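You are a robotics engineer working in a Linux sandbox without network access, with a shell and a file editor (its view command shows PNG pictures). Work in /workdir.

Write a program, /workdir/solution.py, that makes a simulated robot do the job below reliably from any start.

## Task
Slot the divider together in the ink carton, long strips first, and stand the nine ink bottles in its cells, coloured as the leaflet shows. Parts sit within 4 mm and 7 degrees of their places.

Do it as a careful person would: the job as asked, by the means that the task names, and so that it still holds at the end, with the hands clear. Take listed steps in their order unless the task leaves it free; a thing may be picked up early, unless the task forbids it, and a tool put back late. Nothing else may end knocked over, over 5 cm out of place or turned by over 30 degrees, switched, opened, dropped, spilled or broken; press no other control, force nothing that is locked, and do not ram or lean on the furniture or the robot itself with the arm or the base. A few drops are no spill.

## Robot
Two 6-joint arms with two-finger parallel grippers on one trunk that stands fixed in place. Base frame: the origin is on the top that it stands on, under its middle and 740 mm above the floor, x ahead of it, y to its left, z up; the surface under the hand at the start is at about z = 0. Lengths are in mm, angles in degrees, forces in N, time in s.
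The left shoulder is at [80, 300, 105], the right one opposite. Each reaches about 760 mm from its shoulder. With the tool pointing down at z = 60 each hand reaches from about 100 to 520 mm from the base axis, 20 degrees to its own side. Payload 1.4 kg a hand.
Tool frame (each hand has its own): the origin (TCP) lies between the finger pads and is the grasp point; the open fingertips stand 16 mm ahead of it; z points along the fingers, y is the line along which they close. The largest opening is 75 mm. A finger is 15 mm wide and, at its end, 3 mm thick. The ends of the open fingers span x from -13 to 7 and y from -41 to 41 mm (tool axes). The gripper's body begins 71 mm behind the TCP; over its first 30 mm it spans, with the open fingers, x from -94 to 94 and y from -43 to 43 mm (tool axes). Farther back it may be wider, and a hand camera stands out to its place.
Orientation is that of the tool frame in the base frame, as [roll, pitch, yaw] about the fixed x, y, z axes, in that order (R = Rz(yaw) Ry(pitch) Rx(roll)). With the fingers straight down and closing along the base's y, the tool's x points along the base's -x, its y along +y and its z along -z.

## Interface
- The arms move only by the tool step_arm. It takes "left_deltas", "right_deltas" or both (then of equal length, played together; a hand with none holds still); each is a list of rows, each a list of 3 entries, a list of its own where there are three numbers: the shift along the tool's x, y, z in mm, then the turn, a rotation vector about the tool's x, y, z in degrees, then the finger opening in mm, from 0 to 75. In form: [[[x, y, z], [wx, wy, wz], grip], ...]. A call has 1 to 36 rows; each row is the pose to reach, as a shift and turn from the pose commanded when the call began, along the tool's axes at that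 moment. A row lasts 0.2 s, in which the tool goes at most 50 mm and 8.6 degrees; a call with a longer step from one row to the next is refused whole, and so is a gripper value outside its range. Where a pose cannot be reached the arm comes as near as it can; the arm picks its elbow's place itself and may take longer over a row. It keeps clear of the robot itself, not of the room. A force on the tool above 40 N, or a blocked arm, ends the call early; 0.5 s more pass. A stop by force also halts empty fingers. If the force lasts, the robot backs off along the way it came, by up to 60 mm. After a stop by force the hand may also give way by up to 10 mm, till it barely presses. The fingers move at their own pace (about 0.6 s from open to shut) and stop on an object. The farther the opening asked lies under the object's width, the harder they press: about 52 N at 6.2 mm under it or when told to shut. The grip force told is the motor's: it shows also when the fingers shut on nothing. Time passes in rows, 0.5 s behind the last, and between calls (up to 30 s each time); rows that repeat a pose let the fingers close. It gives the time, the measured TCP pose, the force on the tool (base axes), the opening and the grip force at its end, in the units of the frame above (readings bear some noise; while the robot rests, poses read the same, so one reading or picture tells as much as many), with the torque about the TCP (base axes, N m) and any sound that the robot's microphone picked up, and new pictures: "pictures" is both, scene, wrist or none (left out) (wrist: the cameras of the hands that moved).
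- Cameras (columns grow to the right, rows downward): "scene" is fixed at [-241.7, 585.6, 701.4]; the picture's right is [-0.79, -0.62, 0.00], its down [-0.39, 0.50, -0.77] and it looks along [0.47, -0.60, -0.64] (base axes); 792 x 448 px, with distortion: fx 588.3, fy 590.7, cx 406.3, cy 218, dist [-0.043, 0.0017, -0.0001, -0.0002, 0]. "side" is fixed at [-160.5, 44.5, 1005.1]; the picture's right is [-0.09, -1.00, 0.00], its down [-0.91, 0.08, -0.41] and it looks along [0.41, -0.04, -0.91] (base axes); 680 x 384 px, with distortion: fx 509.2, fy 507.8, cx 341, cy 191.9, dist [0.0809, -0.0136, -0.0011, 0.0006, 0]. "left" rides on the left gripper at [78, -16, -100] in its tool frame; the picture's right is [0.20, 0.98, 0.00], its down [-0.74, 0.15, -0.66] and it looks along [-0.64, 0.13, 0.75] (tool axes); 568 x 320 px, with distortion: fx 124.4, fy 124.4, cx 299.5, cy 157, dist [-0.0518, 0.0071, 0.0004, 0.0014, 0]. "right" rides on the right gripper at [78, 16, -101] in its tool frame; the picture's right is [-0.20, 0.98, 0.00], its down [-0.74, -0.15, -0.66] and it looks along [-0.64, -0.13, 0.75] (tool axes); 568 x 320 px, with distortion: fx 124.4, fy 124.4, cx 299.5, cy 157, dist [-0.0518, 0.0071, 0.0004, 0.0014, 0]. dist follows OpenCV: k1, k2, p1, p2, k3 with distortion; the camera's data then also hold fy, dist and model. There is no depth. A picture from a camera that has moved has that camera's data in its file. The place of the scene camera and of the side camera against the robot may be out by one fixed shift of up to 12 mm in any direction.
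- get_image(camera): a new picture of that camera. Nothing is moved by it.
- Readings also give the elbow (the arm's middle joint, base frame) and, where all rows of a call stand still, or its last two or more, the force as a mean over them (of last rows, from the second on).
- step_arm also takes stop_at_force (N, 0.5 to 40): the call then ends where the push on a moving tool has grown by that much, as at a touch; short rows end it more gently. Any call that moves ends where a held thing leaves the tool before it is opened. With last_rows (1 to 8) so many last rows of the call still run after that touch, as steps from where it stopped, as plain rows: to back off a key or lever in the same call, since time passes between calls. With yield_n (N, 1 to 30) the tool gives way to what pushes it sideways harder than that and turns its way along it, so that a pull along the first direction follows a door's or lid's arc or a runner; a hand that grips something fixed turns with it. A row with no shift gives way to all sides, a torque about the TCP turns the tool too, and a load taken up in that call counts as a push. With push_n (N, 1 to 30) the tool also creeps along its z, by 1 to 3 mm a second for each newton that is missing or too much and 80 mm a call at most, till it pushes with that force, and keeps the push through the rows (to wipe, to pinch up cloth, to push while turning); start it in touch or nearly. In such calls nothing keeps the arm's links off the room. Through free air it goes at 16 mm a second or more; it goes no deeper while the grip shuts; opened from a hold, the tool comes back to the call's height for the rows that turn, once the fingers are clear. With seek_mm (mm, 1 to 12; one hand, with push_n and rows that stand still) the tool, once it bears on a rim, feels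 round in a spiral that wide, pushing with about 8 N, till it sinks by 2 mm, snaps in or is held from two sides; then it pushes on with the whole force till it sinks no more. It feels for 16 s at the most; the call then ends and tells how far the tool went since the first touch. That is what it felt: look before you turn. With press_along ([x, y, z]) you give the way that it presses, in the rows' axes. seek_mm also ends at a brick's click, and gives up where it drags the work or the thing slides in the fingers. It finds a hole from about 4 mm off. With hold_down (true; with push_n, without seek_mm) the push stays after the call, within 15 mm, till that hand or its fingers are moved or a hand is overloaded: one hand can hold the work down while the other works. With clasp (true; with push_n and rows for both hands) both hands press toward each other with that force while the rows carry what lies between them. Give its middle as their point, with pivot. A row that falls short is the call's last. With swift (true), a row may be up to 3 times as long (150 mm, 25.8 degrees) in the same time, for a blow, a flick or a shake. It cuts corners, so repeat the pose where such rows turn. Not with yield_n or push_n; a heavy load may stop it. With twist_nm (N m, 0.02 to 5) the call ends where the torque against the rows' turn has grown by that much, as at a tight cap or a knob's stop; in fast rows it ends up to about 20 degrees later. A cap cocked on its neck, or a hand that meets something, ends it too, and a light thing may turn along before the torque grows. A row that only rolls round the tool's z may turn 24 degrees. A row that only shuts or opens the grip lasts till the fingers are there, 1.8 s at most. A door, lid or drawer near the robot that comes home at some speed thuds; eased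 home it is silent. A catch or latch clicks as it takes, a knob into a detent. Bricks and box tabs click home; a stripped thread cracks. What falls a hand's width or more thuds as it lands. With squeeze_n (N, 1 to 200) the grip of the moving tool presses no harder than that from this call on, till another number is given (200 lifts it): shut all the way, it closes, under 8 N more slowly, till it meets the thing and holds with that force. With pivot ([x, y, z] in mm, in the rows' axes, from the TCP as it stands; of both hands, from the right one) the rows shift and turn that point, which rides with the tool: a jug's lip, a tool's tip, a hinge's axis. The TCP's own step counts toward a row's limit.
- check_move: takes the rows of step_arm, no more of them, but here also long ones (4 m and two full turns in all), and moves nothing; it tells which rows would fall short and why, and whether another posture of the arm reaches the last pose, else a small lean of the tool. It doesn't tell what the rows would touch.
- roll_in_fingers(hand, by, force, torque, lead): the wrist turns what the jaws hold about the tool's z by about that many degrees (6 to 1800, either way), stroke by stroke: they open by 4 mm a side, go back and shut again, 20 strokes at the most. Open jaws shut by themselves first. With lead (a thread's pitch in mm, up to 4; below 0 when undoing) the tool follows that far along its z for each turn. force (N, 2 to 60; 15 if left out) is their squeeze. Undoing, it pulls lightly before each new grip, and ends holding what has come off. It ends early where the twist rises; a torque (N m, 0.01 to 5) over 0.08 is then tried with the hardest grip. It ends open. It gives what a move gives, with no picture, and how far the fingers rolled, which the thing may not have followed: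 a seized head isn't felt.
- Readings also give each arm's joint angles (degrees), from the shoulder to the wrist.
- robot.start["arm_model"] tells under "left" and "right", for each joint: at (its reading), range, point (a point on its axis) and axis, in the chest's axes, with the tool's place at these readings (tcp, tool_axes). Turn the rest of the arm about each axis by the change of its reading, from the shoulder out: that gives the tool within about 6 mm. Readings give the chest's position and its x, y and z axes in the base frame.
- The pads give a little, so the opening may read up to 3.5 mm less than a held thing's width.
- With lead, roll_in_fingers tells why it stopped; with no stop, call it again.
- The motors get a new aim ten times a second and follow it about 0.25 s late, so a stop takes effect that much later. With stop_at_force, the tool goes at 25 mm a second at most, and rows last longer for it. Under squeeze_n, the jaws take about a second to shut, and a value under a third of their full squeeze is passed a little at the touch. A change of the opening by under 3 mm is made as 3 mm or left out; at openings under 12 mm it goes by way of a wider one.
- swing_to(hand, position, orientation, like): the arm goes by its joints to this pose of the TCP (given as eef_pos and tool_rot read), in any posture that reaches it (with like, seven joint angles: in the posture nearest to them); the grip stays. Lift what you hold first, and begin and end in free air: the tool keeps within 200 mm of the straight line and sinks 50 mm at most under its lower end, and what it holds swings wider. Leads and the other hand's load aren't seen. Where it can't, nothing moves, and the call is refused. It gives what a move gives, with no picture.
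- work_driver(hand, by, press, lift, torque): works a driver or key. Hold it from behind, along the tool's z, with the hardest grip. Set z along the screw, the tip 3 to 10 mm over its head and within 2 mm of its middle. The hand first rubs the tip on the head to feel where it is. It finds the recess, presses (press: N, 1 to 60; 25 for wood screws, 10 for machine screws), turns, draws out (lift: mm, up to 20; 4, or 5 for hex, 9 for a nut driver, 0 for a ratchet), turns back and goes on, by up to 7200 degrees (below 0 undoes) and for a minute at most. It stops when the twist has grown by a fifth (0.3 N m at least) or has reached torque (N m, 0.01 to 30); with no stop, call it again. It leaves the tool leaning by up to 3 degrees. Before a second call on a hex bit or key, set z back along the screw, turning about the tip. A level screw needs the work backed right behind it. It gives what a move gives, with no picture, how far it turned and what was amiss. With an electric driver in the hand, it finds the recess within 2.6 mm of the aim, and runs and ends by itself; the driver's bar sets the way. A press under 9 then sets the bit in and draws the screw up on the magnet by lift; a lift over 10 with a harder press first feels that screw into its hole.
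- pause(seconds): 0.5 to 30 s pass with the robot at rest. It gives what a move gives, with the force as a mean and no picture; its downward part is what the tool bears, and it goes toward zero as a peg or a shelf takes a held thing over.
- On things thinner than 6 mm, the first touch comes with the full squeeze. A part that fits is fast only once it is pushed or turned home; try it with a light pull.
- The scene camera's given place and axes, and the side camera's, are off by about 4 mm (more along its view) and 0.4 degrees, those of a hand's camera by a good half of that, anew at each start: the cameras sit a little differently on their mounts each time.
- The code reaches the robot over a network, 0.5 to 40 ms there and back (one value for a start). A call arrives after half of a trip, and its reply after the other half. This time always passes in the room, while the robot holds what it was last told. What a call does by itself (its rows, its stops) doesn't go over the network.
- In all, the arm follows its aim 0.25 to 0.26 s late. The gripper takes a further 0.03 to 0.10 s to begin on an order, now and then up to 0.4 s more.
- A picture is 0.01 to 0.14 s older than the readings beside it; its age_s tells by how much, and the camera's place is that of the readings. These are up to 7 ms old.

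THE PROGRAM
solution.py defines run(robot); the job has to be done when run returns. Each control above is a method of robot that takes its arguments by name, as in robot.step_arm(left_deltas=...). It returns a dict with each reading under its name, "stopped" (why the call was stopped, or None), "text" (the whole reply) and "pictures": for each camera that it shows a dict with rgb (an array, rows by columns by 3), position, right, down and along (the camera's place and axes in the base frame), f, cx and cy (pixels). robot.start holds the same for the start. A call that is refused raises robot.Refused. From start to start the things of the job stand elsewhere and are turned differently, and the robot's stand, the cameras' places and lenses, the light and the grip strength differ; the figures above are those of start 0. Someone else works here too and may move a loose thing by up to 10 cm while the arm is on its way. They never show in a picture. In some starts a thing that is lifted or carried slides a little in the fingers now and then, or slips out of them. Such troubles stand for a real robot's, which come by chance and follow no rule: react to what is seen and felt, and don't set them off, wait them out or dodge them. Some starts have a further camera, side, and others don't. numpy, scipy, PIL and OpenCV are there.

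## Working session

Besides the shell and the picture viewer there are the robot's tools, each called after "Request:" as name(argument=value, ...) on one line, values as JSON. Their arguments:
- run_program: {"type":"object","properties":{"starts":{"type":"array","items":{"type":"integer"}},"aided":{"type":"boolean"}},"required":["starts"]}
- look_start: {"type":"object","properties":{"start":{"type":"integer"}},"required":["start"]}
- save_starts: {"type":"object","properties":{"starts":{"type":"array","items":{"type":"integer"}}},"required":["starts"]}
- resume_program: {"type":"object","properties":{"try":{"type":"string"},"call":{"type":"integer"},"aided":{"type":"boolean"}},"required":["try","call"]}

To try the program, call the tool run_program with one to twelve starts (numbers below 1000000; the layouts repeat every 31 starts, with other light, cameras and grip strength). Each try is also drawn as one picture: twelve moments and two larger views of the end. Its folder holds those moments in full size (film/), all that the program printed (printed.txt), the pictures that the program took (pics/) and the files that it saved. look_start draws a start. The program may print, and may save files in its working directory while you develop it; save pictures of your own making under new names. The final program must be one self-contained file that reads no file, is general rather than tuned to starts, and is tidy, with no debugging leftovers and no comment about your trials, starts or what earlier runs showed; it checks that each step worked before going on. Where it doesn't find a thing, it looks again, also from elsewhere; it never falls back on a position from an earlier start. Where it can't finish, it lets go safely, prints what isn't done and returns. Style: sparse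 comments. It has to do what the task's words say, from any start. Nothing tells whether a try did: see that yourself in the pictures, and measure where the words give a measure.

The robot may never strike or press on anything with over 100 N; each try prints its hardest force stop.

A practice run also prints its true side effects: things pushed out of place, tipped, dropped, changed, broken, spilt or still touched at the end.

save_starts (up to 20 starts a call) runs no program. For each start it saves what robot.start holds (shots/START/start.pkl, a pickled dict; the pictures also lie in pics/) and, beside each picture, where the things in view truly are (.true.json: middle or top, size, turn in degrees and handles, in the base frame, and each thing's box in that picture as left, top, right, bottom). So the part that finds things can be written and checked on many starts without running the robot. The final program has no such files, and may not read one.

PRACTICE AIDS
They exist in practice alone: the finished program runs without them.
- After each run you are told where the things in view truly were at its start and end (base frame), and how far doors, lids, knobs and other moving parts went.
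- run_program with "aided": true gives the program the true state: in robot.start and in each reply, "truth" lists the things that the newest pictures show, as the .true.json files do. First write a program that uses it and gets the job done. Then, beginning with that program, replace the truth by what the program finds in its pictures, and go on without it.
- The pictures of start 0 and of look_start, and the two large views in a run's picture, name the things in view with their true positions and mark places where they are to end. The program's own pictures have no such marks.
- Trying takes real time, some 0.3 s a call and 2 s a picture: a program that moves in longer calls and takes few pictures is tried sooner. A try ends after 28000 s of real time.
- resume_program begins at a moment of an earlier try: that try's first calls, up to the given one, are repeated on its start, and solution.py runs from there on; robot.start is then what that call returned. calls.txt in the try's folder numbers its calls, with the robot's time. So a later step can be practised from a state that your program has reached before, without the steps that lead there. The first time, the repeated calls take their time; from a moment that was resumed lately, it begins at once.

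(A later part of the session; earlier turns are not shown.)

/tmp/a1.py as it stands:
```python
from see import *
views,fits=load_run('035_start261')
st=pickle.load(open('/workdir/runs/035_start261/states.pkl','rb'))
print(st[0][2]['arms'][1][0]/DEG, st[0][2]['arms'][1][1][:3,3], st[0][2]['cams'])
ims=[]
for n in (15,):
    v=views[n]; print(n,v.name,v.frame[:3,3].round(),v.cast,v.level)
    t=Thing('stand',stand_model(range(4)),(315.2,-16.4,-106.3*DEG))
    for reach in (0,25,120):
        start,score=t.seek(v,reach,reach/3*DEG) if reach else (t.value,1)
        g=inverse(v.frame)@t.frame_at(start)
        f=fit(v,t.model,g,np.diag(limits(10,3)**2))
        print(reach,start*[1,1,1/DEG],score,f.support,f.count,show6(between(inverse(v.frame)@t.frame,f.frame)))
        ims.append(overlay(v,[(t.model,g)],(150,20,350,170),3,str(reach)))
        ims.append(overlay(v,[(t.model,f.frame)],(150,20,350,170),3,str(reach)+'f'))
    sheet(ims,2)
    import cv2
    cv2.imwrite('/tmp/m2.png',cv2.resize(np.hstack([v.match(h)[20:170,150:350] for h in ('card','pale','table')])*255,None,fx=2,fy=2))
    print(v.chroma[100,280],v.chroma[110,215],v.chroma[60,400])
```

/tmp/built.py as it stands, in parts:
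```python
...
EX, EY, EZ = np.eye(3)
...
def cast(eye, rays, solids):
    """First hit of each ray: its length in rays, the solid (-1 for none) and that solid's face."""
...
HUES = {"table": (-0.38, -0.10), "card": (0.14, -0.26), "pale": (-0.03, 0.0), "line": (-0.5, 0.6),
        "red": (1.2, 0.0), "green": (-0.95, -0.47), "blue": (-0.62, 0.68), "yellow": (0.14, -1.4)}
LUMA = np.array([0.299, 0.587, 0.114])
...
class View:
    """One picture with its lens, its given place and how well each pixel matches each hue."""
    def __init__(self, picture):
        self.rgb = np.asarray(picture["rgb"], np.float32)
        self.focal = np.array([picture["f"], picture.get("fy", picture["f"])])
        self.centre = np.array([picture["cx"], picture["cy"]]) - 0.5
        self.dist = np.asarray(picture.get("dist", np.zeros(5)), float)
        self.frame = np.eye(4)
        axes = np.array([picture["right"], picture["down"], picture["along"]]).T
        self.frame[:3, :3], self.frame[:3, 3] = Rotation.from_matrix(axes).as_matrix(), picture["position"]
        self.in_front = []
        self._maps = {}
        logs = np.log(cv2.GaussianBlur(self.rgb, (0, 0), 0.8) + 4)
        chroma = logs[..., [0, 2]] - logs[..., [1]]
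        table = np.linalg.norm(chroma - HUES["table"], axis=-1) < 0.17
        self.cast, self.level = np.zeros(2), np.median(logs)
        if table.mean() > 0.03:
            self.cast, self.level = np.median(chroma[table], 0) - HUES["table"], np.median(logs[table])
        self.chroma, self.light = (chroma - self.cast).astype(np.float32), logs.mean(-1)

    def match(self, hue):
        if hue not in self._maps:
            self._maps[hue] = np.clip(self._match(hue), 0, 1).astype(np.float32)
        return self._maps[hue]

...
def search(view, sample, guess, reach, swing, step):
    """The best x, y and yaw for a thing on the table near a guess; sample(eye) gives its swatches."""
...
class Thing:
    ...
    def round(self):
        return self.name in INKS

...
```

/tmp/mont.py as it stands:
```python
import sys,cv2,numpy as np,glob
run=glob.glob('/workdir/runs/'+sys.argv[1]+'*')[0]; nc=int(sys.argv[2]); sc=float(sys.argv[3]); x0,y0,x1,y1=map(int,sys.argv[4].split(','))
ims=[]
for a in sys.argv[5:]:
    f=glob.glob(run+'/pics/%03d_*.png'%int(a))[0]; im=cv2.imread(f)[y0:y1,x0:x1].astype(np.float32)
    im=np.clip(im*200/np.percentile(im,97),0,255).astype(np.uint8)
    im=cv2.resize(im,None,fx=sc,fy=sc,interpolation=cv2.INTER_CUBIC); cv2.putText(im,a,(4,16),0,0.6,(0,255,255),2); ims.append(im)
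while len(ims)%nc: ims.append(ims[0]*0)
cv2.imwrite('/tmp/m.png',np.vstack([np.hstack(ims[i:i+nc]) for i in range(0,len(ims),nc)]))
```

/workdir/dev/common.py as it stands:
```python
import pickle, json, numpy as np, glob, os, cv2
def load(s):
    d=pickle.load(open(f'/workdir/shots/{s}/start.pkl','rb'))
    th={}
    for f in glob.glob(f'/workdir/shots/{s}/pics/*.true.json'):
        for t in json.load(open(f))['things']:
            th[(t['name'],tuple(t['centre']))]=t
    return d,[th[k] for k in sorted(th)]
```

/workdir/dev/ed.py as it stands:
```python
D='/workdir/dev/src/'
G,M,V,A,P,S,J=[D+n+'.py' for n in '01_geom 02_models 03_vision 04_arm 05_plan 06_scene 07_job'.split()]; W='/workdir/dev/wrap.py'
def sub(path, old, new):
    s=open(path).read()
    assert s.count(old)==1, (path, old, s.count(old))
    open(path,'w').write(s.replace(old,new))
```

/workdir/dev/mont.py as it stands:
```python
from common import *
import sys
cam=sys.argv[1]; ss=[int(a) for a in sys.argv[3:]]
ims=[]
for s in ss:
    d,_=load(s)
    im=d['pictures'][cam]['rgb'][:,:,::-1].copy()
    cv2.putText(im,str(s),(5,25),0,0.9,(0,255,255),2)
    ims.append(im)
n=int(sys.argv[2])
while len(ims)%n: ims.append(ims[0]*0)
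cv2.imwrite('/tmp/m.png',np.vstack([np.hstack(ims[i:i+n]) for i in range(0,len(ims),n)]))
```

View /tmp/m.png

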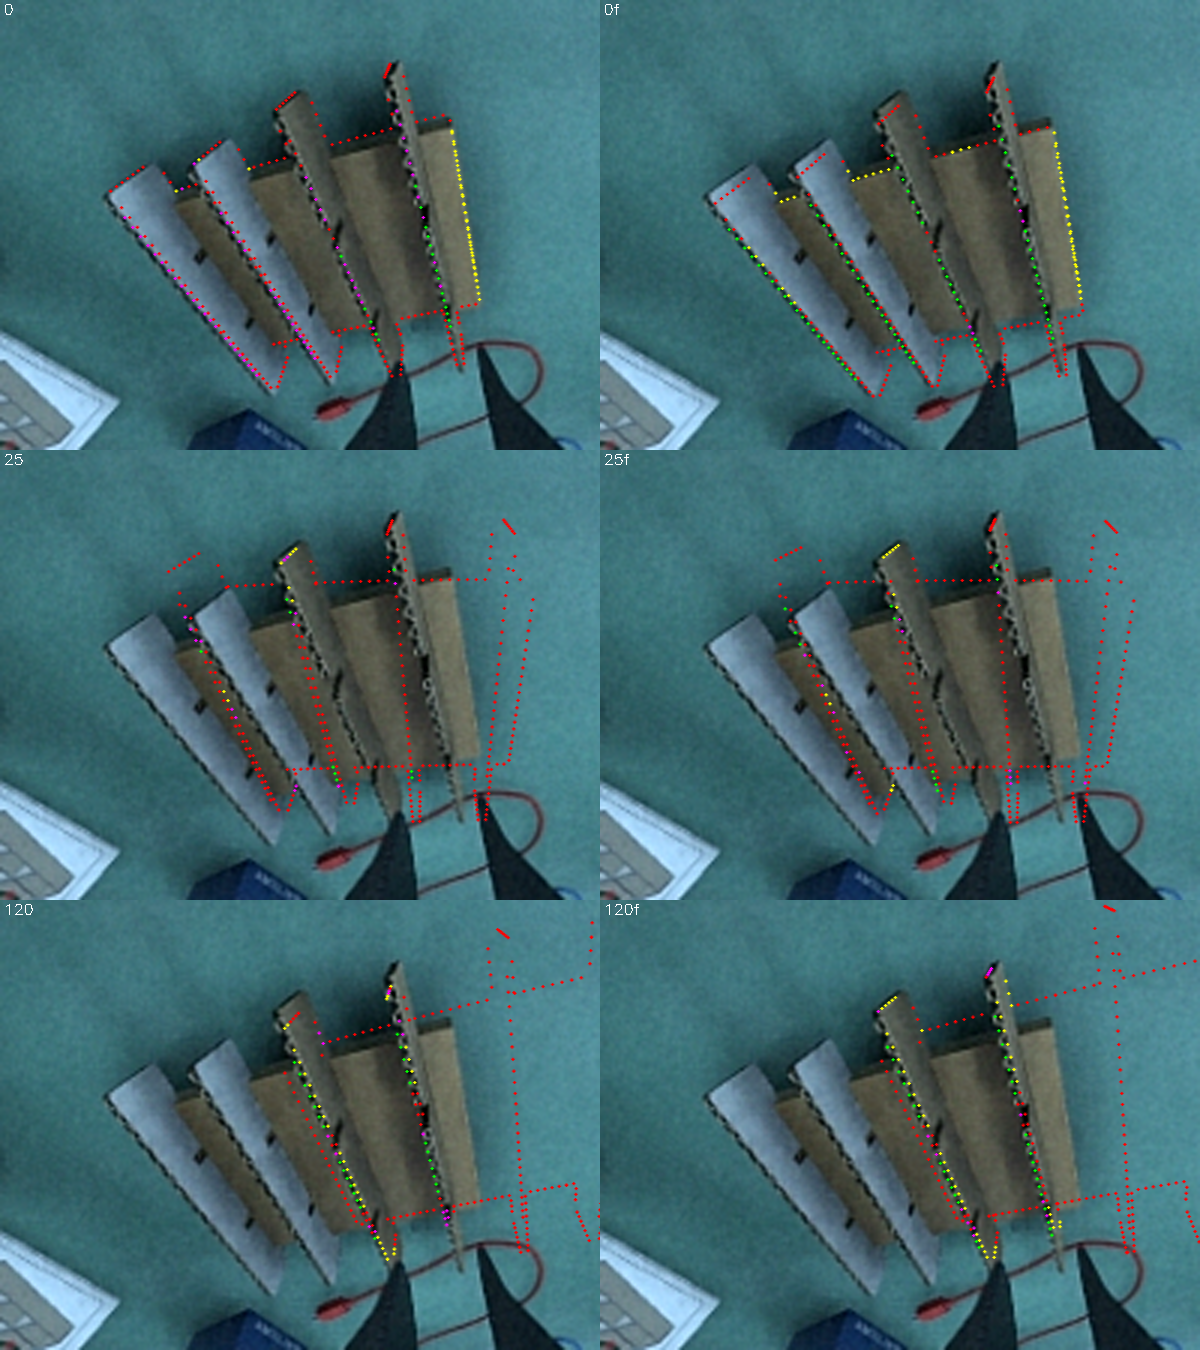

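View /tmp/m2.png

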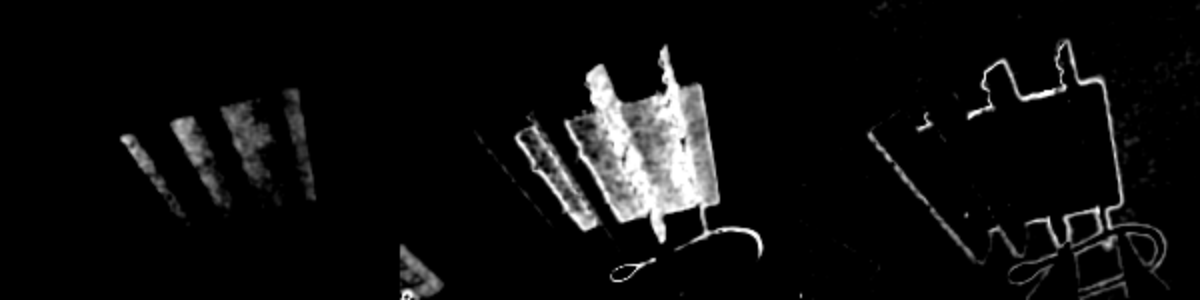

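```bash
cd /workdir/dev; ls ../shots | wc -l; ls ../shots/0/pics; cat > /tmp/cast.py <<'E'
import glob,cv2,numpy as np,re,collections
T=np.array([-0.38,-0.10])
seen={}
for f in glob.glob('/workdir/runs/*/pics/000_*.png')+glob.glob('/workdir/shots/*/pics/000_*.png'):
    s=int(re.search(r'(\d+)/pics',f).group(1)); seen[s,f.split('_')[-1][:-4]]=f
rows=[]
for (s,cam),f in sorted(seen.items()):
    rgb=cv2.imread(f)[...,::-1].astype(np.float32)
    logs=np.log(cv2.GaussianBlur(rgb,(0,0),0.8)+4); ch=logs[...,[0,2]]-logs[...,[1]]
    old=np.linalg.norm(ch-T,axis=-1)<0.17; o=np.median(ch[old],0)-T if old.mean()>0.03 else np.zeros(2)
    d=ch-T; m=(abs(d.sum(-1))<0.2)&(abs(d[...,0]-d[...,1])<0.6)
    c=np.median(d[m],0)
    for _ in range(2):
        m=np.linalg.norm(d-c,axis=-1)<0.15; c=np.median(d[m],0)
    rows.append((s,cam,*c,c.sum(),c[1]-c[0],np.linalg.norm(c-o),m.mean(),np.exp(np.median(logs[m]))))
A=np.array([r[2:] for r in rows]); print(len(A)); np.set_printoptions(precision=3,suppress=True)
for p in (0,1,5,50,95,99,100): print(p,np.percentile(A,p,0))
for r in sorted(rows,key=lambda r:-r[6])[:14]: print(r[:2],np.array(r[2:]))
E
python /tmp/cast.py
```

```text
51
000_left.json
000_left.png
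000_left.true.json
000_right.json
000_right.png
000_right.true.json
000_scene.json
000_scene.png
000_scene.true.json
000_side.json
000_side.png
000_side.true.json
580
0 [-0.204 -0.107 -0.107 -0.3    0.     0.098 31.673]
1 [-0.072 -0.066 -0.055 -0.162  0.     0.16  39.59 ]
5 [-0.048 -0.046 -0.034 -0.112  0.     0.181 42.992]
50 [ 0.016  0.005  0.021 -0.011  0.001  0.341 52.542]
95 [ 0.081  0.061  0.077  0.094  0.003  0.484 63.465]
99 [ 0.103  0.085  0.097  0.12   0.007  0.532 69.112]
100 [ 0.211  0.161  0.127  0.364  0.259  0.612 75.298]
(261, 'right') [-0.204  0.161 -0.043  0.364  0.259  0.389 67.728]
(207, 'side') [ 0.211 -0.089  0.121 -0.3    0.229  0.415 47.872]
(219, 'side') [ 0.131 -0.066  0.065 -0.198  0.009  0.367 45.239]
(229, 'right') [ 0.087 -0.107 -0.02  -0.194  0.009  0.381 55.661]
(235, 'left') [ 0.11  -0.045  0.065 -0.155  0.009  0.31  42.993]
(269, 'right') [ 0.103 -0.049  0.053 -0.152  0.008  0.381 50.967]
(204, 'right') [ 0.126 -0.098  0.028 -0.224  0.007  0.405 49.728]
(37, 'left') [ 0.108 -0.062  0.047 -0.17   0.007  0.217 51.954]
(219, 'right') [ 0.107 -0.033  0.074 -0.14   0.006  0.382 50.212]
(49, 'scene') [-0.11   0.003 -0.107  0.113  0.005  0.235 49.809]
(43, 'right') [ 0.085 -0.075  0.01  -0.16   0.005  0.373 48.801]
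(207, 'right') [ 0.061 -0.003  0.058 -0.064  0.004  0.376 60.235]
(249, 'left') [ 0.097 -0.     0.097 -0.097  0.004  0.302 67.412]
(54, 'left') [-0.081  0.101  0.02   0.182  0.004  0.292 49.304]
```

```bash
cd /workdir/dev; cp -r src src_bak11; python - <<'E'
from ed import *
sub(V,'''        table = np.linalg.norm(chroma - HUES["table"], axis=-1) < 0.17
        self.cast, self.level = np.zeros(2), np.median(logs)
        if table.mean() > 0.03:
            self.cast, self.level = np.median(chroma[table], 0) - HUES["table"], np.median(logs[table])
''','''        # The table's hue tells the camera's colour cast, which trades red against blue but leaves green nearly alone.
        off, self.cast, self.level = chroma - HUES["table"], np.zeros(2), np.median(logs)
        table = (abs(off @ [1, 1]) < 0.22) & (abs(off @ [1, -1]) < 0.9)
        for _ in range(2):
            if table.mean() > 0.02:
                self.cast, self.level = np.median(off[table], 0), np.median(logs[table])
                table = np.linalg.norm(off - self.cast, axis=-1) < 0.17
''')
E
PYTHONPATH=.:$PYTHONPATH python /tmp/a1.py
cat > /tmp/cast2.py <<'E'
from lib import *
import glob,re,sys
out=[]
for d in sorted(glob.glob('/workdir/runs/035_*')+glob.glob('/workdir/runs/033_*')):
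    R={}
    for f in sorted(glob.glob(d+'/pics/*_right.png')+glob.glob(d+'/pics/*_left.png')):
        v=View(dict(rgb=cv2.imread(f)[...,::-1],f=1,cx=0,cy=0,right=EX,down=EY,along=EZ,position=[0,0,0]))
        R.setdefault(f[-8:-4],[]).append((*v.cast,(np.linalg.norm(v.chroma-HUES['table'],axis=-1)<0.17).mean()))
    print(d[-12:],*['%s n%d range %s share %.2f'%(k,len(a),np.ptp(np.array(a)[:,:2],axis=0).round(2),np.array(a)[:,2].min()) for k,a in R.items()])
E
PYTHONPATH=.:$PYTHONPATH python /tmp/cast2.py
```

```text
[-0.22 -0.9   0.55 -2.79  0.27  1.34] [  78.8    18.44 -103.99] [array([-2.8 , -2.33,  0.26,  0.  , -0.  ,  0.  ]), array([-4.54,  2.44,  5.64,  0.  , -0.  ,  0.  ])]
15 right [205. -87. 228.] [-0.17  0.17] 4.22617
0 [ 315.2  -16.4 -106.3] 1 0.8923933209647495 300 [-0.37 -1.14  4.23 -0.84  0.47  0.22]
25 [ 316.64  -14.96 -106.3 ] 0.9329507151833848 0.8923933209647495 300 [-0.37 -1.14  4.23 -0.84  0.47  0.22]
120 [ 316.64  -14.96 -106.3 ] 0.9329507151833848 0.8923933209647495 300 [-0.37 -1.14  4.23 -0.84  0.47  0.22]
[ 0.14 -0.3 ] [-0.07 -0.05] [-0.34 -0.09]
033_start247 left n75 range [0.05 0.02] share 0.13 ight n85 range [0.08 0.03] share 0.18
033_start248 left n126 range [0.06 0.02] share 0.14 ight n112 range [0.12 0.04] share 0.19
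033_start249 left n76 range [0.05 0.02] share 0.18 ight n87 range [0.08 0.02] share 0.21
033_start250 left n4 range [0.02 0.01] share 0.24 ight n158 range [0.07 0.02] share 0.20
033_start251 left n4 range [0.04 0.01] share 0.24 ight n178 range [0.09 0.03] share 0.09
033_start252 left n7 range [0.04 0.02] share 0.23 ight n165 range [0.09 0.03] share 0.19
033_start253 left n7 range [0.03 0.01] share 0.25 ight n163 range [0.09 0.03] share 0.13
033_start254 left n89 range [0.08 0.03] share 0.16 ight n20 range [0.09 0.02] share 0.17
033_start255 left n13 range [0.02 0.01] share 0.24 ight n60 range [0.06 0.02] share 0.19
033_start256 left n4 range [0.04 0.01] share 0.24 ight n162 range [0.07 0.02] share 0.16
033_start257 left n96 range [0.07 0.02] share 0.19 ight n92 range [0.1  0.03] share 0.19
033_start258 left n4 range [0.04 0.01] share 0.24 ight n161 range [0.08 0.03] share 0.19
035_start259 left n114 range [0.06 0.01] share 0.15 ight n61 range [0.1  0.03] share 0.20
035_start260 left n4 range [0.01 0.01] share 0.25 ight n177 range [0.09 0.03] share 0.19
035_start261 left n19 range [0.03 0.01] share 0.24 ight n23 range [0.05 0.01] share 0.21
035_start262 left n90 range [0.06 0.02] share 0.18 ight n139 range [0.09 0.04] share 0.18
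035_start263 left n132 range [0.06 0.03] share 0.12 ight n115 range [0.09 0.03] share 0.17
035_start264 left n7 range [0.03 0.01] share 0.24 ight n187 range [0.08 0.04] share 0.17
035_start265 left n7 range [0.02 0.01] share 0.25 ight n130 range [0.07 0.03] share 0.18
035_start267 left n7 range [0.03 0.01] share 0.24 ight n187 range [0.09 0.03] share 0.14
035_start269 left n4 range [0.03 0.01] share 0.23 ight n176 range [0.07 0.03] share 0.15
035_start270 left n172 range [0.07 0.03] share 0.20 ight n36 range [0.14 0.04] share 0.14
035_start286 left n7 range [0.02 0.01] share 0.25 ight n186 range [0.06 0.02] share 0.17
035_start348 left n10 range [0.03 0.01] share 0.25 ight n202 range [0.07 0.03] share 0.16[ WARN:0@3.353] global loadsave.cpp:1063 imwrite_ Unsupported depth image for selected encoder is fallbacked to CV_8U.
```

Request:
save_starts(starts=[400,401,402,403,404,405,406,407,408,409,410,411,412,413,414,415,416,417,418,419])

```text
shots/400: start.pkl, pics/000_scene.true.json, pics/000_right.true.json, pics/000_left.true.json, pics/000_side.true.json
shots/401: start.pkl, pics/000_scene.true.json, pics/000_right.true.json, pics/000_left.true.json, pics/000_side.true.json
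shots/402: start.pkl, pics/000_scene.true.json, pics/000_right.true.json, pics/000_left.true.json, pics/000_side.true.json
shots/403: start.pkl, pics/000_scene.true.json, pics/000_right.true.json, pics/000_left.true.json, pics/000_side.true.json
shots/404: start.pkl, pics/000_scene.true.json, pics/000_right.true.json, pics/000_left.true.json, pics/000_side.true.json
shots/405: start.pkl, pics/000_scene.true.json, pics/000_right.true.json, pics/000_left.true.json, pics/000_side.true.json
shots/406: start.pkl, pics/000_scene.true.json, pics/000_right.true.json, pics/000_left.true.json, pics/000_side.true.json
shots/407: start.pkl, pics/000_scene.true.json, pics/000_right.true.json, pics/000_left.true.json, pics/000_side.true.json
shots/408: start.pkl, pics/000_scene.true.json, pics/000_right.true.json, pics/000_left.true.json, pics/000_side.true.json
shots/409: start.pkl, pics/000_scene.true.json, pics/000_right.true.json, pics/000_left.true.json, pics/000_side.true.json
shots/410: start.pkl, pics/000_scene.true.json, pics/000_right.true.json, pics/000_left.true.json, pics/000_side.true.json
shots/411: start.pkl, pics/000_scene.true.json, pics/000_right.true.json, pics/000_left.true.json, pics/000_side.true.json
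shots/412: start.pkl, pics/000_scene.true.json, pics/000_right.true.json, pics/000_left.true.json, pics/000_side.true.json
shots/413: start.pkl, pics/000_scene.true.json, pics/000_right.true.json, pics/000_left.true.json, pics/000_side.true.json
shots/414: start.pkl, pics/000_scene.true.json, pics/000_right.true.json, pics/000_left.true.json, pics/000_side.true.json
shots/415: start.pkl, pics/000_scene.true.json, pics/000_right.true.json, pics/000_left.true.json, pics/000_side.true.json
shots/416: start.pkl, pics/000_scene.true.json, pics/000_right.true.json, pics/000_left.true.json, pics/000_side.true.json
shots/417: start.pkl, pics/000_scene.true.json, pics/000_right.true.json, pics/000_left.true.json, pics/000_side.true.json
shots/418: start.pkl, pics/000_scene.true.json, pics/000_right.true.json, pics/000_left.true.json, pics/000_side.true.json
shots/419: start.pkl, pics/000_scene.true.json, pics/000_right.true.json, pics/000_left.true.json, pics/000_side.true.json
```

Request:
save_starts(starts=[420,421,422,423,424,425,426,427,428,429,430,431,432,433,434,435,436,437,438,439])

```text
shots/420: start.pkl, pics/000_scene.true.json, pics/000_right.true.json, pics/000_left.true.json, pics/000_side.true.json
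shots/421: start.pkl, pics/000_scene.true.json, pics/000_right.true.json, pics/000_left.true.json, pics/000_side.true.json
shots/422: start.pkl, pics/000_scene.true.json, pics/000_right.true.json, pics/000_left.true.json, pics/000_side.true.json
shots/423: start.pkl, pics/000_scene.true.json, pics/000_right.true.json, pics/000_left.true.json, pics/000_side.true.json
shots/424: start.pkl, pics/000_scene.true.json, pics/000_right.true.json, pics/000_left.true.json, pics/000_side.true.json
shots/425: start.pkl, pics/000_scene.true.json, pics/000_right.true.json, pics/000_left.true.json, pics/000_side.true.json
shots/426: start.pkl, pics/000_scene.true.json, pics/000_right.true.json, pics/000_left.true.json, pics/000_side.true.json
shots/427: start.pkl, pics/000_scene.true.json, pics/000_right.true.json, pics/000_left.true.json, pics/000_side.true.json
shots/428: start.pkl, pics/000_scene.true.json, pics/000_right.true.json, pics/000_left.true.json, pics/000_side.true.json
shots/429: start.pkl, pics/000_scene.true.json, pics/000_right.true.json, pics/000_left.true.json, pics/000_side.true.json
shots/430: start.pkl, pics/000_scene.true.json, pics/000_right.true.json, pics/000_left.true.json, pics/000_side.true.json
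shots/431: start.pkl, pics/000_scene.true.json, pics/000_right.true.json, pics/000_left.true.json, pics/000_side.true.json
shots/432: start.pkl, pics/000_scene.true.json, pics/000_right.true.json, pics/000_left.true.json, pics/000_side.true.json
shots/433: start.pkl, pics/000_scene.true.json, pics/000_right.true.json, pics/000_left.true.json, pics/000_side.true.json
shots/434: start.pkl, pics/000_scene.true.json, pics/000_right.true.json, pics/000_left.true.json, pics/000_side.true.json
shots/435: start.pkl, pics/000_scene.true.json, pics/000_right.true.json, pics/000_left.true.json, pics/000_side.true.json
shots/436: start.pkl, pics/000_scene.true.json, pics/000_right.true.json, pics/000_left.true.json, pics/000_side.true.json
shots/437: start.pkl, pics/000_scene.true.json, pics/000_right.true.json, pics/000_left.true.json, pics/000_side.true.json
shots/438: start.pkl, pics/000_scene.true.json, pics/000_right.true.json, pics/000_left.true.json, pics/000_side.true.json
shots/439: start.pkl, pics/000_scene.true.json, pics/000_right.true.json, pics/000_left.true.json, pics/000_side.true.json
```

Request:
save_starts(starts=[440,441,442,443,444,445,446,447,448,449,450,451,452,453,454,455,456,457,458,459])

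```text
shots/440: start.pkl, pics/000_scene.true.json, pics/000_right.true.json, pics/000_left.true.json, pics/000_side.true.json
shots/441: start.pkl, pics/000_scene.true.json, pics/000_right.true.json, pics/000_left.true.json, pics/000_side.true.json
shots/442: start.pkl, pics/000_scene.true.json, pics/000_right.true.json, pics/000_left.true.json, pics/000_side.true.json
shots/443: start.pkl, pics/000_scene.true.json, pics/000_right.true.json, pics/000_left.true.json, pics/000_side.true.json
shots/444: start.pkl, pics/000_scene.true.json, pics/000_right.true.json, pics/000_left.true.json, pics/000_side.true.json
shots/445: start.pkl, pics/000_scene.true.json, pics/000_right.true.json, pics/000_left.true.json, pics/000_side.true.json
shots/446: start.pkl, pics/000_scene.true.json, pics/000_right.true.json, pics/000_left.true.json, pics/000_side.true.json
shots/447: start.pkl, pics/000_scene.true.json, pics/000_right.true.json, pics/000_left.true.json, pics/000_side.true.json
shots/448: start.pkl, pics/000_scene.true.json, pics/000_right.true.json, pics/000_left.true.json, pics/000_side.true.json
shots/449: start.pkl, pics/000_scene.true.json, pics/000_right.true.json, pics/000_left.true.json, pics/000_side.true.json
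shots/450: start.pkl, pics/000_scene.true.json, pics/000_right.true.json, pics/000_left.true.json, pics/000_side.true.json
shots/451: start.pkl, pics/000_scene.true.json, pics/000_right.true.json, pics/000_left.true.json, pics/000_side.true.json
shots/452: start.pkl, pics/000_scene.true.json, pics/000_right.true.json, pics/000_left.true.json, pics/000_side.true.json
shots/453: start.pkl, pics/000_scene.true.json, pics/000_right.true.json, pics/000_left.true.json, pics/000_side.true.json
shots/454: start.pkl, pics/000_scene.true.json, pics/000_right.true.json, pics/000_left.true.json, pics/000_side.true.json
shots/455: start.pkl, pics/000_scene.true.json, pics/000_right.true.json, pics/000_left.true.json, pics/000_side.true.json
shots/456: start.pkl, pics/000_scene.true.json, pics/000_right.true.json, pics/000_left.true.json, pics/000_side.true.json
shots/457: start.pkl, pics/000_scene.true.json, pics/000_right.true.json, pics/000_left.true.json, pics/000_side.true.json
shots/458: start.pkl, pics/000_scene.true.json, pics/000_right.true.json, pics/000_left.true.json, pics/000_side.true.json
shots/459: start.pkl, pics/000_scene.true.json, pics/000_right.true.json, pics/000_left.true.json, pics/000_side.true.json
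```

Request:
save_starts(starts=[460,461,462,463,464,465,466,467,468,469,470,471,472,473,474,475,476,477,478,479])

```text
shots/460: start.pkl, pics/000_scene.true.json, pics/000_right.true.json, pics/000_left.true.json, pics/000_side.true.json
shots/461: start.pkl, pics/000_scene.true.json, pics/000_right.true.json, pics/000_left.true.json, pics/000_side.true.json
shots/462: start.pkl, pics/000_scene.true.json, pics/000_right.true.json, pics/000_left.true.json, pics/000_side.true.json
shots/463: start.pkl, pics/000_scene.true.json, pics/000_right.true.json, pics/000_left.true.json, pics/000_side.true.json
shots/464: start.pkl, pics/000_scene.true.json, pics/000_right.true.json, pics/000_left.true.json, pics/000_side.true.json
shots/465: start.pkl, pics/000_scene.true.json, pics/000_right.true.json, pics/000_left.true.json, pics/000_side.true.json
shots/466: start.pkl, pics/000_scene.true.json, pics/000_right.true.json, pics/000_left.true.json, pics/000_side.true.json
shots/467: start.pkl, pics/000_scene.true.json, pics/000_right.true.json, pics/000_left.true.json, pics/000_side.true.json
shots/468: start.pkl, pics/000_scene.true.json, pics/000_right.true.json, pics/000_left.true.json, pics/000_side.true.json
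shots/469: start.pkl, pics/000_scene.true.json, pics/000_right.true.json, pics/000_left.true.json, pics/000_side.true.json
shots/470: start.pkl, pics/000_scene.true.json, pics/000_right.true.json, pics/000_left.true.json, pics/000_side.true.json
shots/471: start.pkl, pics/000_scene.true.json, pics/000_right.true.json, pics/000_left.true.json, pics/000_side.true.json
shots/472: start.pkl, pics/000_scene.true.json, pics/000_right.true.json, pics/000_left.true.json, pics/000_side.true.json
shots/473: start.pkl, pics/000_scene.true.json, pics/000_right.true.json, pics/000_left.true.json, pics/000_side.true.json
shots/474: start.pkl, pics/000_scene.true.json, pics/000_right.true.json, pics/000_left.true.json, pics/000_side.true.json
shots/475: start.pkl, pics/000_scene.true.json, pics/000_right.true.json, pics/000_left.true.json, pics/000_side.true.json
shots/476: start.pkl, pics/000_scene.true.json, pics/000_right.true.json, pics/000_left.true.json, pics/000_side.true.json
shots/477: start.pkl, pics/000_scene.true.json, pics/000_right.true.json, pics/000_left.true.json, pics/000_side.true.json
shots/478: start.pkl, pics/000_scene.true.json, pics/000_right.true.json, pics/000_left.true.json, pics/000_side.true.json
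shots/479: start.pkl, pics/000_scene.true.json, pics/000_right.true.json, pics/000_left.true.json, pics/000_side.true.json
```

Request:
save_starts(starts=[480,481,482,483,484,485,486,487,488,489,490,491,492,493,494,495,496,497,498,499])

```text
shots/480: start.pkl, pics/000_scene.true.json, pics/000_right.true.json, pics/000_left.true.json, pics/000_side.true.json
shots/481: start.pkl, pics/000_scene.true.json, pics/000_right.true.json, pics/000_left.true.json, pics/000_side.true.json
shots/482: start.pkl, pics/000_scene.true.json, pics/000_right.true.json, pics/000_left.true.json, pics/000_side.true.json
shots/483: start.pkl, pics/000_scene.true.json, pics/000_right.true.json, pics/000_left.true.json, pics/000_side.true.json
shots/484: start.pkl, pics/000_scene.true.json, pics/000_right.true.json, pics/000_left.true.json, pics/000_side.true.json
shots/485: start.pkl, pics/000_scene.true.json, pics/000_right.true.json, pics/000_left.true.json, pics/000_side.true.json
shots/486: start.pkl, pics/000_scene.true.json, pics/000_right.true.json, pics/000_left.true.json, pics/000_side.true.json
shots/487: start.pkl, pics/000_scene.true.json, pics/000_right.true.json, pics/000_left.true.json, pics/000_side.true.json
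shots/488: start.pkl, pics/000_scene.true.json, pics/000_right.true.json, pics/000_left.true.json, pics/000_side.true.json
shots/489: start.pkl, pics/000_scene.true.json, pics/000_right.true.json, pics/000_left.true.json, pics/000_side.true.json
shots/490: start.pkl, pics/000_scene.true.json, pics/000_right.true.json, pics/000_left.true.json, pics/000_side.true.json
shots/491: start.pkl, pics/000_scene.true.json, pics/000_right.true.json, pics/000_left.true.json, pics/000_side.true.json
shots/492: start.pkl, pics/000_scene.true.json, pics/000_right.true.json, pics/000_left.true.json, pics/000_side.true.json
shots/493: start.pkl, pics/000_scene.true.json, pics/000_right.true.json, pics/000_left.true.json, pics/000_side.true.json
shots/494: start.pkl, pics/000_scene.true.json, pics/000_right.true.json, pics/000_left.true.json, pics/000_side.true.json
shots/495: start.pkl, pics/000_scene.true.json, pics/000_right.true.json, pics/000_left.true.json, pics/000_side.true.json
shots/496: start.pkl, pics/000_scene.true.json, pics/000_right.true.json, pics/000_left.true.json, pics/000_side.true.json
shots/497: start.pkl, pics/000_scene.true.json, pics/000_right.true.json, pics/000_left.true.json, pics/000_side.true.json
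shots/498: start.pkl, pics/000_scene.true.json, pics/000_right.true.json, pics/000_left.true.json, pics/000_side.true.json
shots/499: start.pkl, pics/000_scene.true.json, pics/000_right.true.json, pics/000_left.true.json, pics/000_side.true.json
```

```bash
cd /workdir/dev; cat > /tmp/cast3.py <<'E'
from lib import *
import glob,re
seen={}
for f in glob.glob('/workdir/runs/*/pics/000_*.png')+glob.glob('/workdir/shots/*/pics/000_*.png'):
    s=int(re.search(r'(\d+)/pics',f).group(1)); seen[s,f.split('_')[-1][:-4]]=f
keys=[];A=[]
for (s,cam),f in sorted(seen.items()):
    v=View(dict(rgb=cv2.imread(f)[...,::-1],f=1,cx=0,cy=0,right=EX,down=EY,along=EZ,position=[0,0,0]))
    m=cv2.erode((v.match('table')>0.9).astype(np.uint8),np.ones((5,5)))>0
    L=v.rgb@LUMA; hp=L-cv2.GaussianBlur(L,(0,0),2); noise=1.48*np.median(abs(hp[m]))/np.exp(v.level) if m.any() else 9
    g1=np.hypot(*np.gradient(cv2.GaussianBlur(L,(0,0),0.5))); g2=np.hypot(*np.gradient(cv2.GaussianBlur(L,(0,0),2)))
    e=g2>np.percentile(g2,97); sharp=np.percentile(g1[e],80)/np.percentile(g2[e],80)
    cn=1.48*np.median(abs(v.chroma[m]-HUES['table'])) if m.any() else 9
    keys.append((s,cam)); A.append((v.cast[1]-v.cast[0],v.cast.sum(),np.exp(v.level),noise,sharp,cn,(v.rgb.max(-1)>250).mean()))
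A=np.array(A); np.set_printoptions(precision=3,suppress=True,linewidth=150)
names='cast tint level noise sharp cnoise sat'.split()
for grp in (('left','right'),('scene',),('side',)):
    I=np.array([i for i,k in enumerate(keys) if k[1] in grp]); print(grp,len(I))
    for j,n in enumerate(names):
        o=I[np.argsort(A[I,j])]
        print(' ',n,'med %.3f'%np.median(A[I,j]),'lo',*['%d%s:%.3f'%(keys[i][0],keys[i][1][0],A[i,j]) for i in o[:4]],'hi',*['%d%s:%.3f'%(keys[i][0],keys[i][1][0],A[i,j]) for i in o[-4:]])
E
PYTHONPATH=.:$PYTHONPATH python /tmp/cast3.py
```

```text
('left', 'right') 490
  cast med -0.013 lo 204r:-0.224 229r:-0.194 49r:-0.172 37l:-0.171 hi 425r:0.159 48l:0.161 54l:0.181 261r:0.364
  tint med 0.031 lo 20r:-0.062 104r:-0.058 497r:-0.055 484l:-0.053 hi 471l:0.110 220l:0.111 488l:0.116 21l:0.127
  level med 54.268 lo 20r:31.592 228r:35.875 6r:38.447 93r:39.472 hi 220l:72.065 229l:73.112 409l:75.741 408l:80.749
  noise med 0.021 lo 16l:0.010 5l:0.011 220l:0.011 416r:0.011 hi 206r:0.050 445l:0.051 228r:0.052 20r:0.070
  sharp med 2.093 lo 495l:1.667 256l:1.673 206r:1.677 487r:1.688 hi 218r:2.513 441r:2.519 261r:2.600 461r:2.619
  cnoise med 0.020 lo 478r:0.012 416r:0.013 492r:0.013 16l:0.013 hi 414l:0.040 496l:0.041 62l:0.041 900001l:0.042
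  sat med 0.000 lo 423r:0.000 431l:0.000 430r:0.000 430l:0.000 hi 480l:0.000 231l:0.000 479l:0.000 200l:0.000
('scene',) 245
  cast med 0.000 lo 429s:-0.184 14s:-0.146 37s:-0.138 53s:-0.127 hi 413s:0.117 244s:0.121 477s:0.146 480s:0.186
  tint med 0.000 lo 49s:-0.107 484s:-0.078 422s:-0.063 442s:-0.060 hi 53s:0.074 6s:0.079 404s:0.086 425s:0.089
  level med 50.115 lo 238s:38.331 484s:38.856 427s:38.872 478s:39.251 hi 433s:60.619 408s:61.212 402s:61.465 22s:63.514
  noise med 0.025 lo 464s:0.012 222s:0.013 237s:0.013 262s:0.014 hi 446s:0.047 105s:0.049 490s:0.051 478s:0.057
  sharp med 2.422 lo 498s:2.017 441s:2.064 499s:2.068 261s:2.094 hi 427s:2.813 439s:2.816 245s:2.820 467s:2.860
  cnoise med 0.017 lo 222s:0.011 463s:0.011 224s:0.011 51s:0.012 hi 478s:0.026 402s:0.026 247s:0.026 447s:0.027
  sat med 0.000 lo 0s:0.000 1s:0.000 2s:0.000 3s:0.000 hi 445s:0.000 430s:0.000 246s:0.000 408s:0.000
('side',) 245
  cast med -0.004 lo 481s:-0.350 207s:-0.300 219s:-0.198 463s:-0.169 hi 424s:0.146 495s:0.165 212s:0.171 447s:0.193
  tint med 0.026 lo 447s:-0.075 35s:-0.064 458s:-0.047 58s:-0.044 hi 218s:0.092 444s:0.093 207s:0.122 481s:0.143
  level med 53.542 lo 452s:34.899 491s:38.697 26s:39.122 253s:39.529 hi 102s:65.860 472s:66.496 455s:71.764 257s:75.160
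  noise med 0.024 lo 455s:0.011 495s:0.012 434s:0.012 486s:0.013 hi 4s:0.049 442s:0.049 253s:0.049 458s:0.049
  sharp med 2.381 lo 45s:2.070 433s:2.071 423s:2.077 51s:2.088 hi 421s:2.729 409s:2.740 93s:2.754 2s:2.767
  cnoise med 0.020 lo 93s:0.012 487s:0.013 447s:0.013 254s:0.014 hi 14s:0.027 27s:0.027 26s:0.027 491s:0.028
  sat med 0.000 lo 0s:0.000 1s:0.000 3s:0.000 4s:0.000 hi 216s:0.000 496s:0.000 425s:0.000 257s:0.000
```

```bash
cd /workdir/dev; sed -n 260,420p src/03_vision.py; ls ../runs/035_start265/pics | tail -6; dmesg 2>/dev/null | tail -5; cat /sys/fs/cgroup/memory.events 2>/dev/null; cat /sys/fs/cgroup/memory.max /sys/fs/cgroup/memory.peak 2>/dev/null
```

```text
def shades(view, points):
    """Brightness along rows of points in the camera's frame, less its slow changes."""
    light = np.log(view.read(view.rgb @ LUMA.astype(np.float32), view.project(points.astype(np.float32))) + 4)
    return light - gaussian_filter1d(light, 4.0)


def top_edge(length, across):
    along = np.arange(1.0, length - 1, 0.8) - length / 2
    return grid(across, along, [STRIP_HEIGHT / 2])[:, [1, 0, 2]].reshape(len(across), -1, 3)


def zigzag(view, length, frame):
    """How clearly a strip's fluted top edge shows within a few mm of the frame, and how far to its side."""
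    across = np.arange(-6.0, 6.1, 0.5)
    points = top_edge(length, across)
    seen = apply(frame, points)
    pixels = view.project(seen[12])
    clear = view.visible(seen[12] * 0.99) & (np.linalg.norm(np.gradient(pixels, axis=0), axis=1) > 0.36)
    if clear.sum() < 30:
        return 0.0, 0.0
    light = shades(view, seen)
    ripple = (light[4:] - light[:-4]) * clear
    wave = ripple * np.exp(2j * np.pi * points[0, :, 0] / FLUTE_PITCH)
    tuned = (2 * abs(gaussian_filter1d(wave, 10.0)) ** 2 / gaussian_filter1d(clear + 1e-6, 10.0))[:, clear].sum(1)
    shares = tuned / (gaussian_filter1d(ripple ** 2, 10.0)[:, clear] + 0.002).sum(1)
    return shares[3:-3].max(), across[2:-2][gaussian_filter1d(tuned * shares, 0.7).argmax()]


class Flutes:
    """The pattern on a held strip's top edge; it tells how the strip has slid between the fingers."""

    def __init__(self, view, kind, frame):
        points = top_edge(kind.span, [-1.3, 0, 1.3])
        self.points = points[:, view.visible(apply(frame, points[1]))]
        self.pattern = shades(view, apply(frame, self.points))

    def patterns(self, view, frames, clear):
        seen = np.einsum("nij,rkj->nrki", frames[:, :3, :3], self.points) + frames[:, None, None, :3, 3]
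        return unit((shades(view, seen) * clear).reshape(len(frames), -1))

    def find(self, view, frame, pinch):
        """The strip's frame near a guess, turning about the pinch point, and how well the pattern matches there."""
        clear = view.visible(apply(frame, self.points[1]))
        pattern, best = unit((self.pattern * clear).ravel()), np.array([0, -4.5, 0])
        # A short stretch of the pattern matches in many places, so it takes more to be believed.
        doubt = max(0.02, 1.2 / max(clear.sum(), 1))
        for step, counts in [(1.0, (7, 8, 16)), (0.25, (4, 4, 4))]:
            moves = best + grid(*[np.arange(-n, n + 1) for n in counts]) * step * [1.0, 1.5, 1.5]
            frames = np.tile(np.eye(4), (len(moves), 1, 1))
            frames[:, :3, :3] = Rotation.from_rotvec(moves[:, 2:] * DEG * EY).as_matrix()
            frames[:, :3, 3] = pinch + moves[:, :1] * EX + moves[:, 1:2] * EZ - frames[:, :3, :3] @ pinch
            frames = frame @ frames
            batches = np.array_split(frames, len(frames) // 300 + 1)
            match = np.concatenate([self.patterns(view, batch, clear) @ pattern for batch in batches])
            k = (match - doubt * np.sqrt(np.linalg.norm(moves, axis=1))).argmax()
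            best = moves[k]
        return frames[k], match[k]


class Outline:
    """A held bottle's outline; it tells how the bottle has slid between the fingers."""

    def __init__(self, view, kind, frame):
        self.model = kind.model
        spread = np.diag(limits((2, 1, 2), (0.7, 0.7, 0.01)) ** 2)
        found = fit(view, self.model, frame, spread, reaches=(3, 2, 1.5, 1.5))
        # The outline tells the distance poorly, so that is partly kept as it was before the grasp.
        before, after = (apply(each, BOTTLE_HEIGHT / 2 * EZ) for each in (frame, found.frame))
        self.offset = pose(0.6 * unit(before) * (unit(before) @ (before - after)) * (found.support > 0.55))

    def find(self, view, frame, pinch):
        pivot = np.r_[np.cross(pinch, EY), EY] * 3 * DEG
        spread = np.diag(limits((0.5, 0.4, 2.5), (0.3, 0.1, 0.01)) ** 2) + np.outer(pivot, pivot)
        guess = inverse(self.offset) @ frame
        found = fit(view, self.model, guess, spread)
        if found.support < 0.75:
            starts = [guess @ pose(pinch, turn * DEG * EY) @ pose(-pinch - slide * EZ)
                      for slide in (0, 7, 14) for turn in (0, -11, 11) if slide or turn]
            other = max((fit(view, self.model, start, spread) for start in starts), key=lambda each: each.count)
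            if other.support > 0.7 and other.count > max(25, 1.3 * found.count):
                found = other
        return self.offset @ found.frame, found.support * (found.count >= 12)


def on_sheet(right, up):
    """Points of the leaflet; its origin is the middle of its lower edge, and x points behind it."""
    right, up = grid(np.atleast_1d(right), np.atleast_1d(up)).T
    return np.c_[up * np.sin(SHEET_LEAN), -right, up * np.cos(SHEET_LEAN)]


def leaflet_swatches(eye):
    rows = np.arange(20, 250, 32)
    return {"paper": np.vstack([on_sheet(np.arange(-200, 201, 25), [5, 13]), on_sheet([-204, 205], rows),
                                on_sheet([-100, 0, 101], rows[:6])]),
            "print": np.vstack([on_sheet([-160, -145, -55, -40, 45, 60], [55, 75, 170, 190]),
                                on_sheet([140, 155], [165, 185])]),
            "ink": CHART,
            "table": on_sheet(np.arange(-200, 201, 25), 0) - 8 * EX}


def read_chart(view, frame):
    """The inks of the leaflet's view from above, row by row from the top left, and how clear they are."""
    shifts = on_sheet(*[np.arange(-16, 17, 2)] * 2)
    points = CHART[:, None] + on_sheet([-4, 0, 4], [-4, 0, 4])
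    pixels = view.project(apply(inverse(view.frame) @ frame, shifts[:, None, None] + points))
    matches = np.stack([view.read(view.match(ink), pixels).mean(-1) for ink in INKS], -1)
    ranked = np.sort(matches, -1)
    margins = ranked[..., -1] - ranked[..., -2]
    best = (margins.mean(1) + margins.min(1)).argmax()
    return tuple(INKS[k] for k in matches[best].argmax(1)), margins[best].min()


CHART = np.vstack([on_sheet(150 + 29.5 * np.array([-1, 0, 1]), 70 + 26.5 * row) for row in (1, 0, -1)])
426_right.json
426_right.png
429_right.json
429_right.png
432_right.json
432_right.png
```

```bash
cd /workdir/dev; python /tmp/mont.py 035_start265 2 2.6 170,60,410,240 382 385 388 390; for d in ../runs/035_*; do echo $d $(tail -1 $d/trace.txt | cut -c1-20) $(stat -c %y $d/trace.txt | cut -c12-19); done; grep -h -A1 -E "NOTE" ../runs/035_start*/trace.txt | grep NOTE | cut -c6-60 | sed 's/[-0-9. ]*$//' | sort | uniq -c
```

```text
../runs/035_start259 1201 END 03:35:34
../runs/035_start260 1145 END 03:34:38
../runs/035_start261 497 END 03:23:50
../runs/035_start262 1490 END 03:40:44
../runs/035_start263 1736 END 03:44:51
../runs/035_start264 1267 END 03:36:51
../runs/035_start265 855 go#389 ro 03:29:56
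../runs/035_start267 1324 END 03:38:01
../runs/035_start269 1156 END 03:34:59
../runs/035_start270 1343 END 03:37:58
../runs/035_start286 1308 END 03:37:44
../runs/035_start348 1440 END 03:39:44
     30 NOTE centre
      1 NOTE first edge caught
     11 NOTE forced loose
      1 NOTE make room right cost 2.7 247.2 -289.3 0.4 ->
      1 NOTE make room right cost 2.8 247.3 -288.4 0.4 ->
      1 NOTE no green bottle is in sight and in reach
      3 NOTE replan firm False to blue
      5 NOTE replan firm False to green
      1 NOTE replan firm False to red
      1 NOTE replan firm True to carton
      3 NOTE second edge caught
      1 NOTE stopped in row 5 (left hand): the held thing left
      3 NOTE the blue bottle has slid between the fingers
      5 NOTE the green bottle has slid between the fingers
      1 NOTE the green is no longer there
      1 NOTE the place is out of the right arm's reach
      1 NOTE the red bottle has slid between the fingers
      1 NOTE the red bottle is not in its seat
      4 NOTE the stand is no longer there
      1 NOTE the yellow bottle is not in its seatTraceback (most recent call last):
  File "/tmp/mont.py", line 5, in <module>
    f=glob.glob(run+'/pics/%03d_*.png'%int(a))[0]; im=cv2.imread(f)[y0:y1,x0:x1].astype(np.float32)
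      ~~~~~~~~~~~~~~~~~~~~~~~~~~~~~~~~~~~~~~~~^^^
IndexError: list index out of range
```

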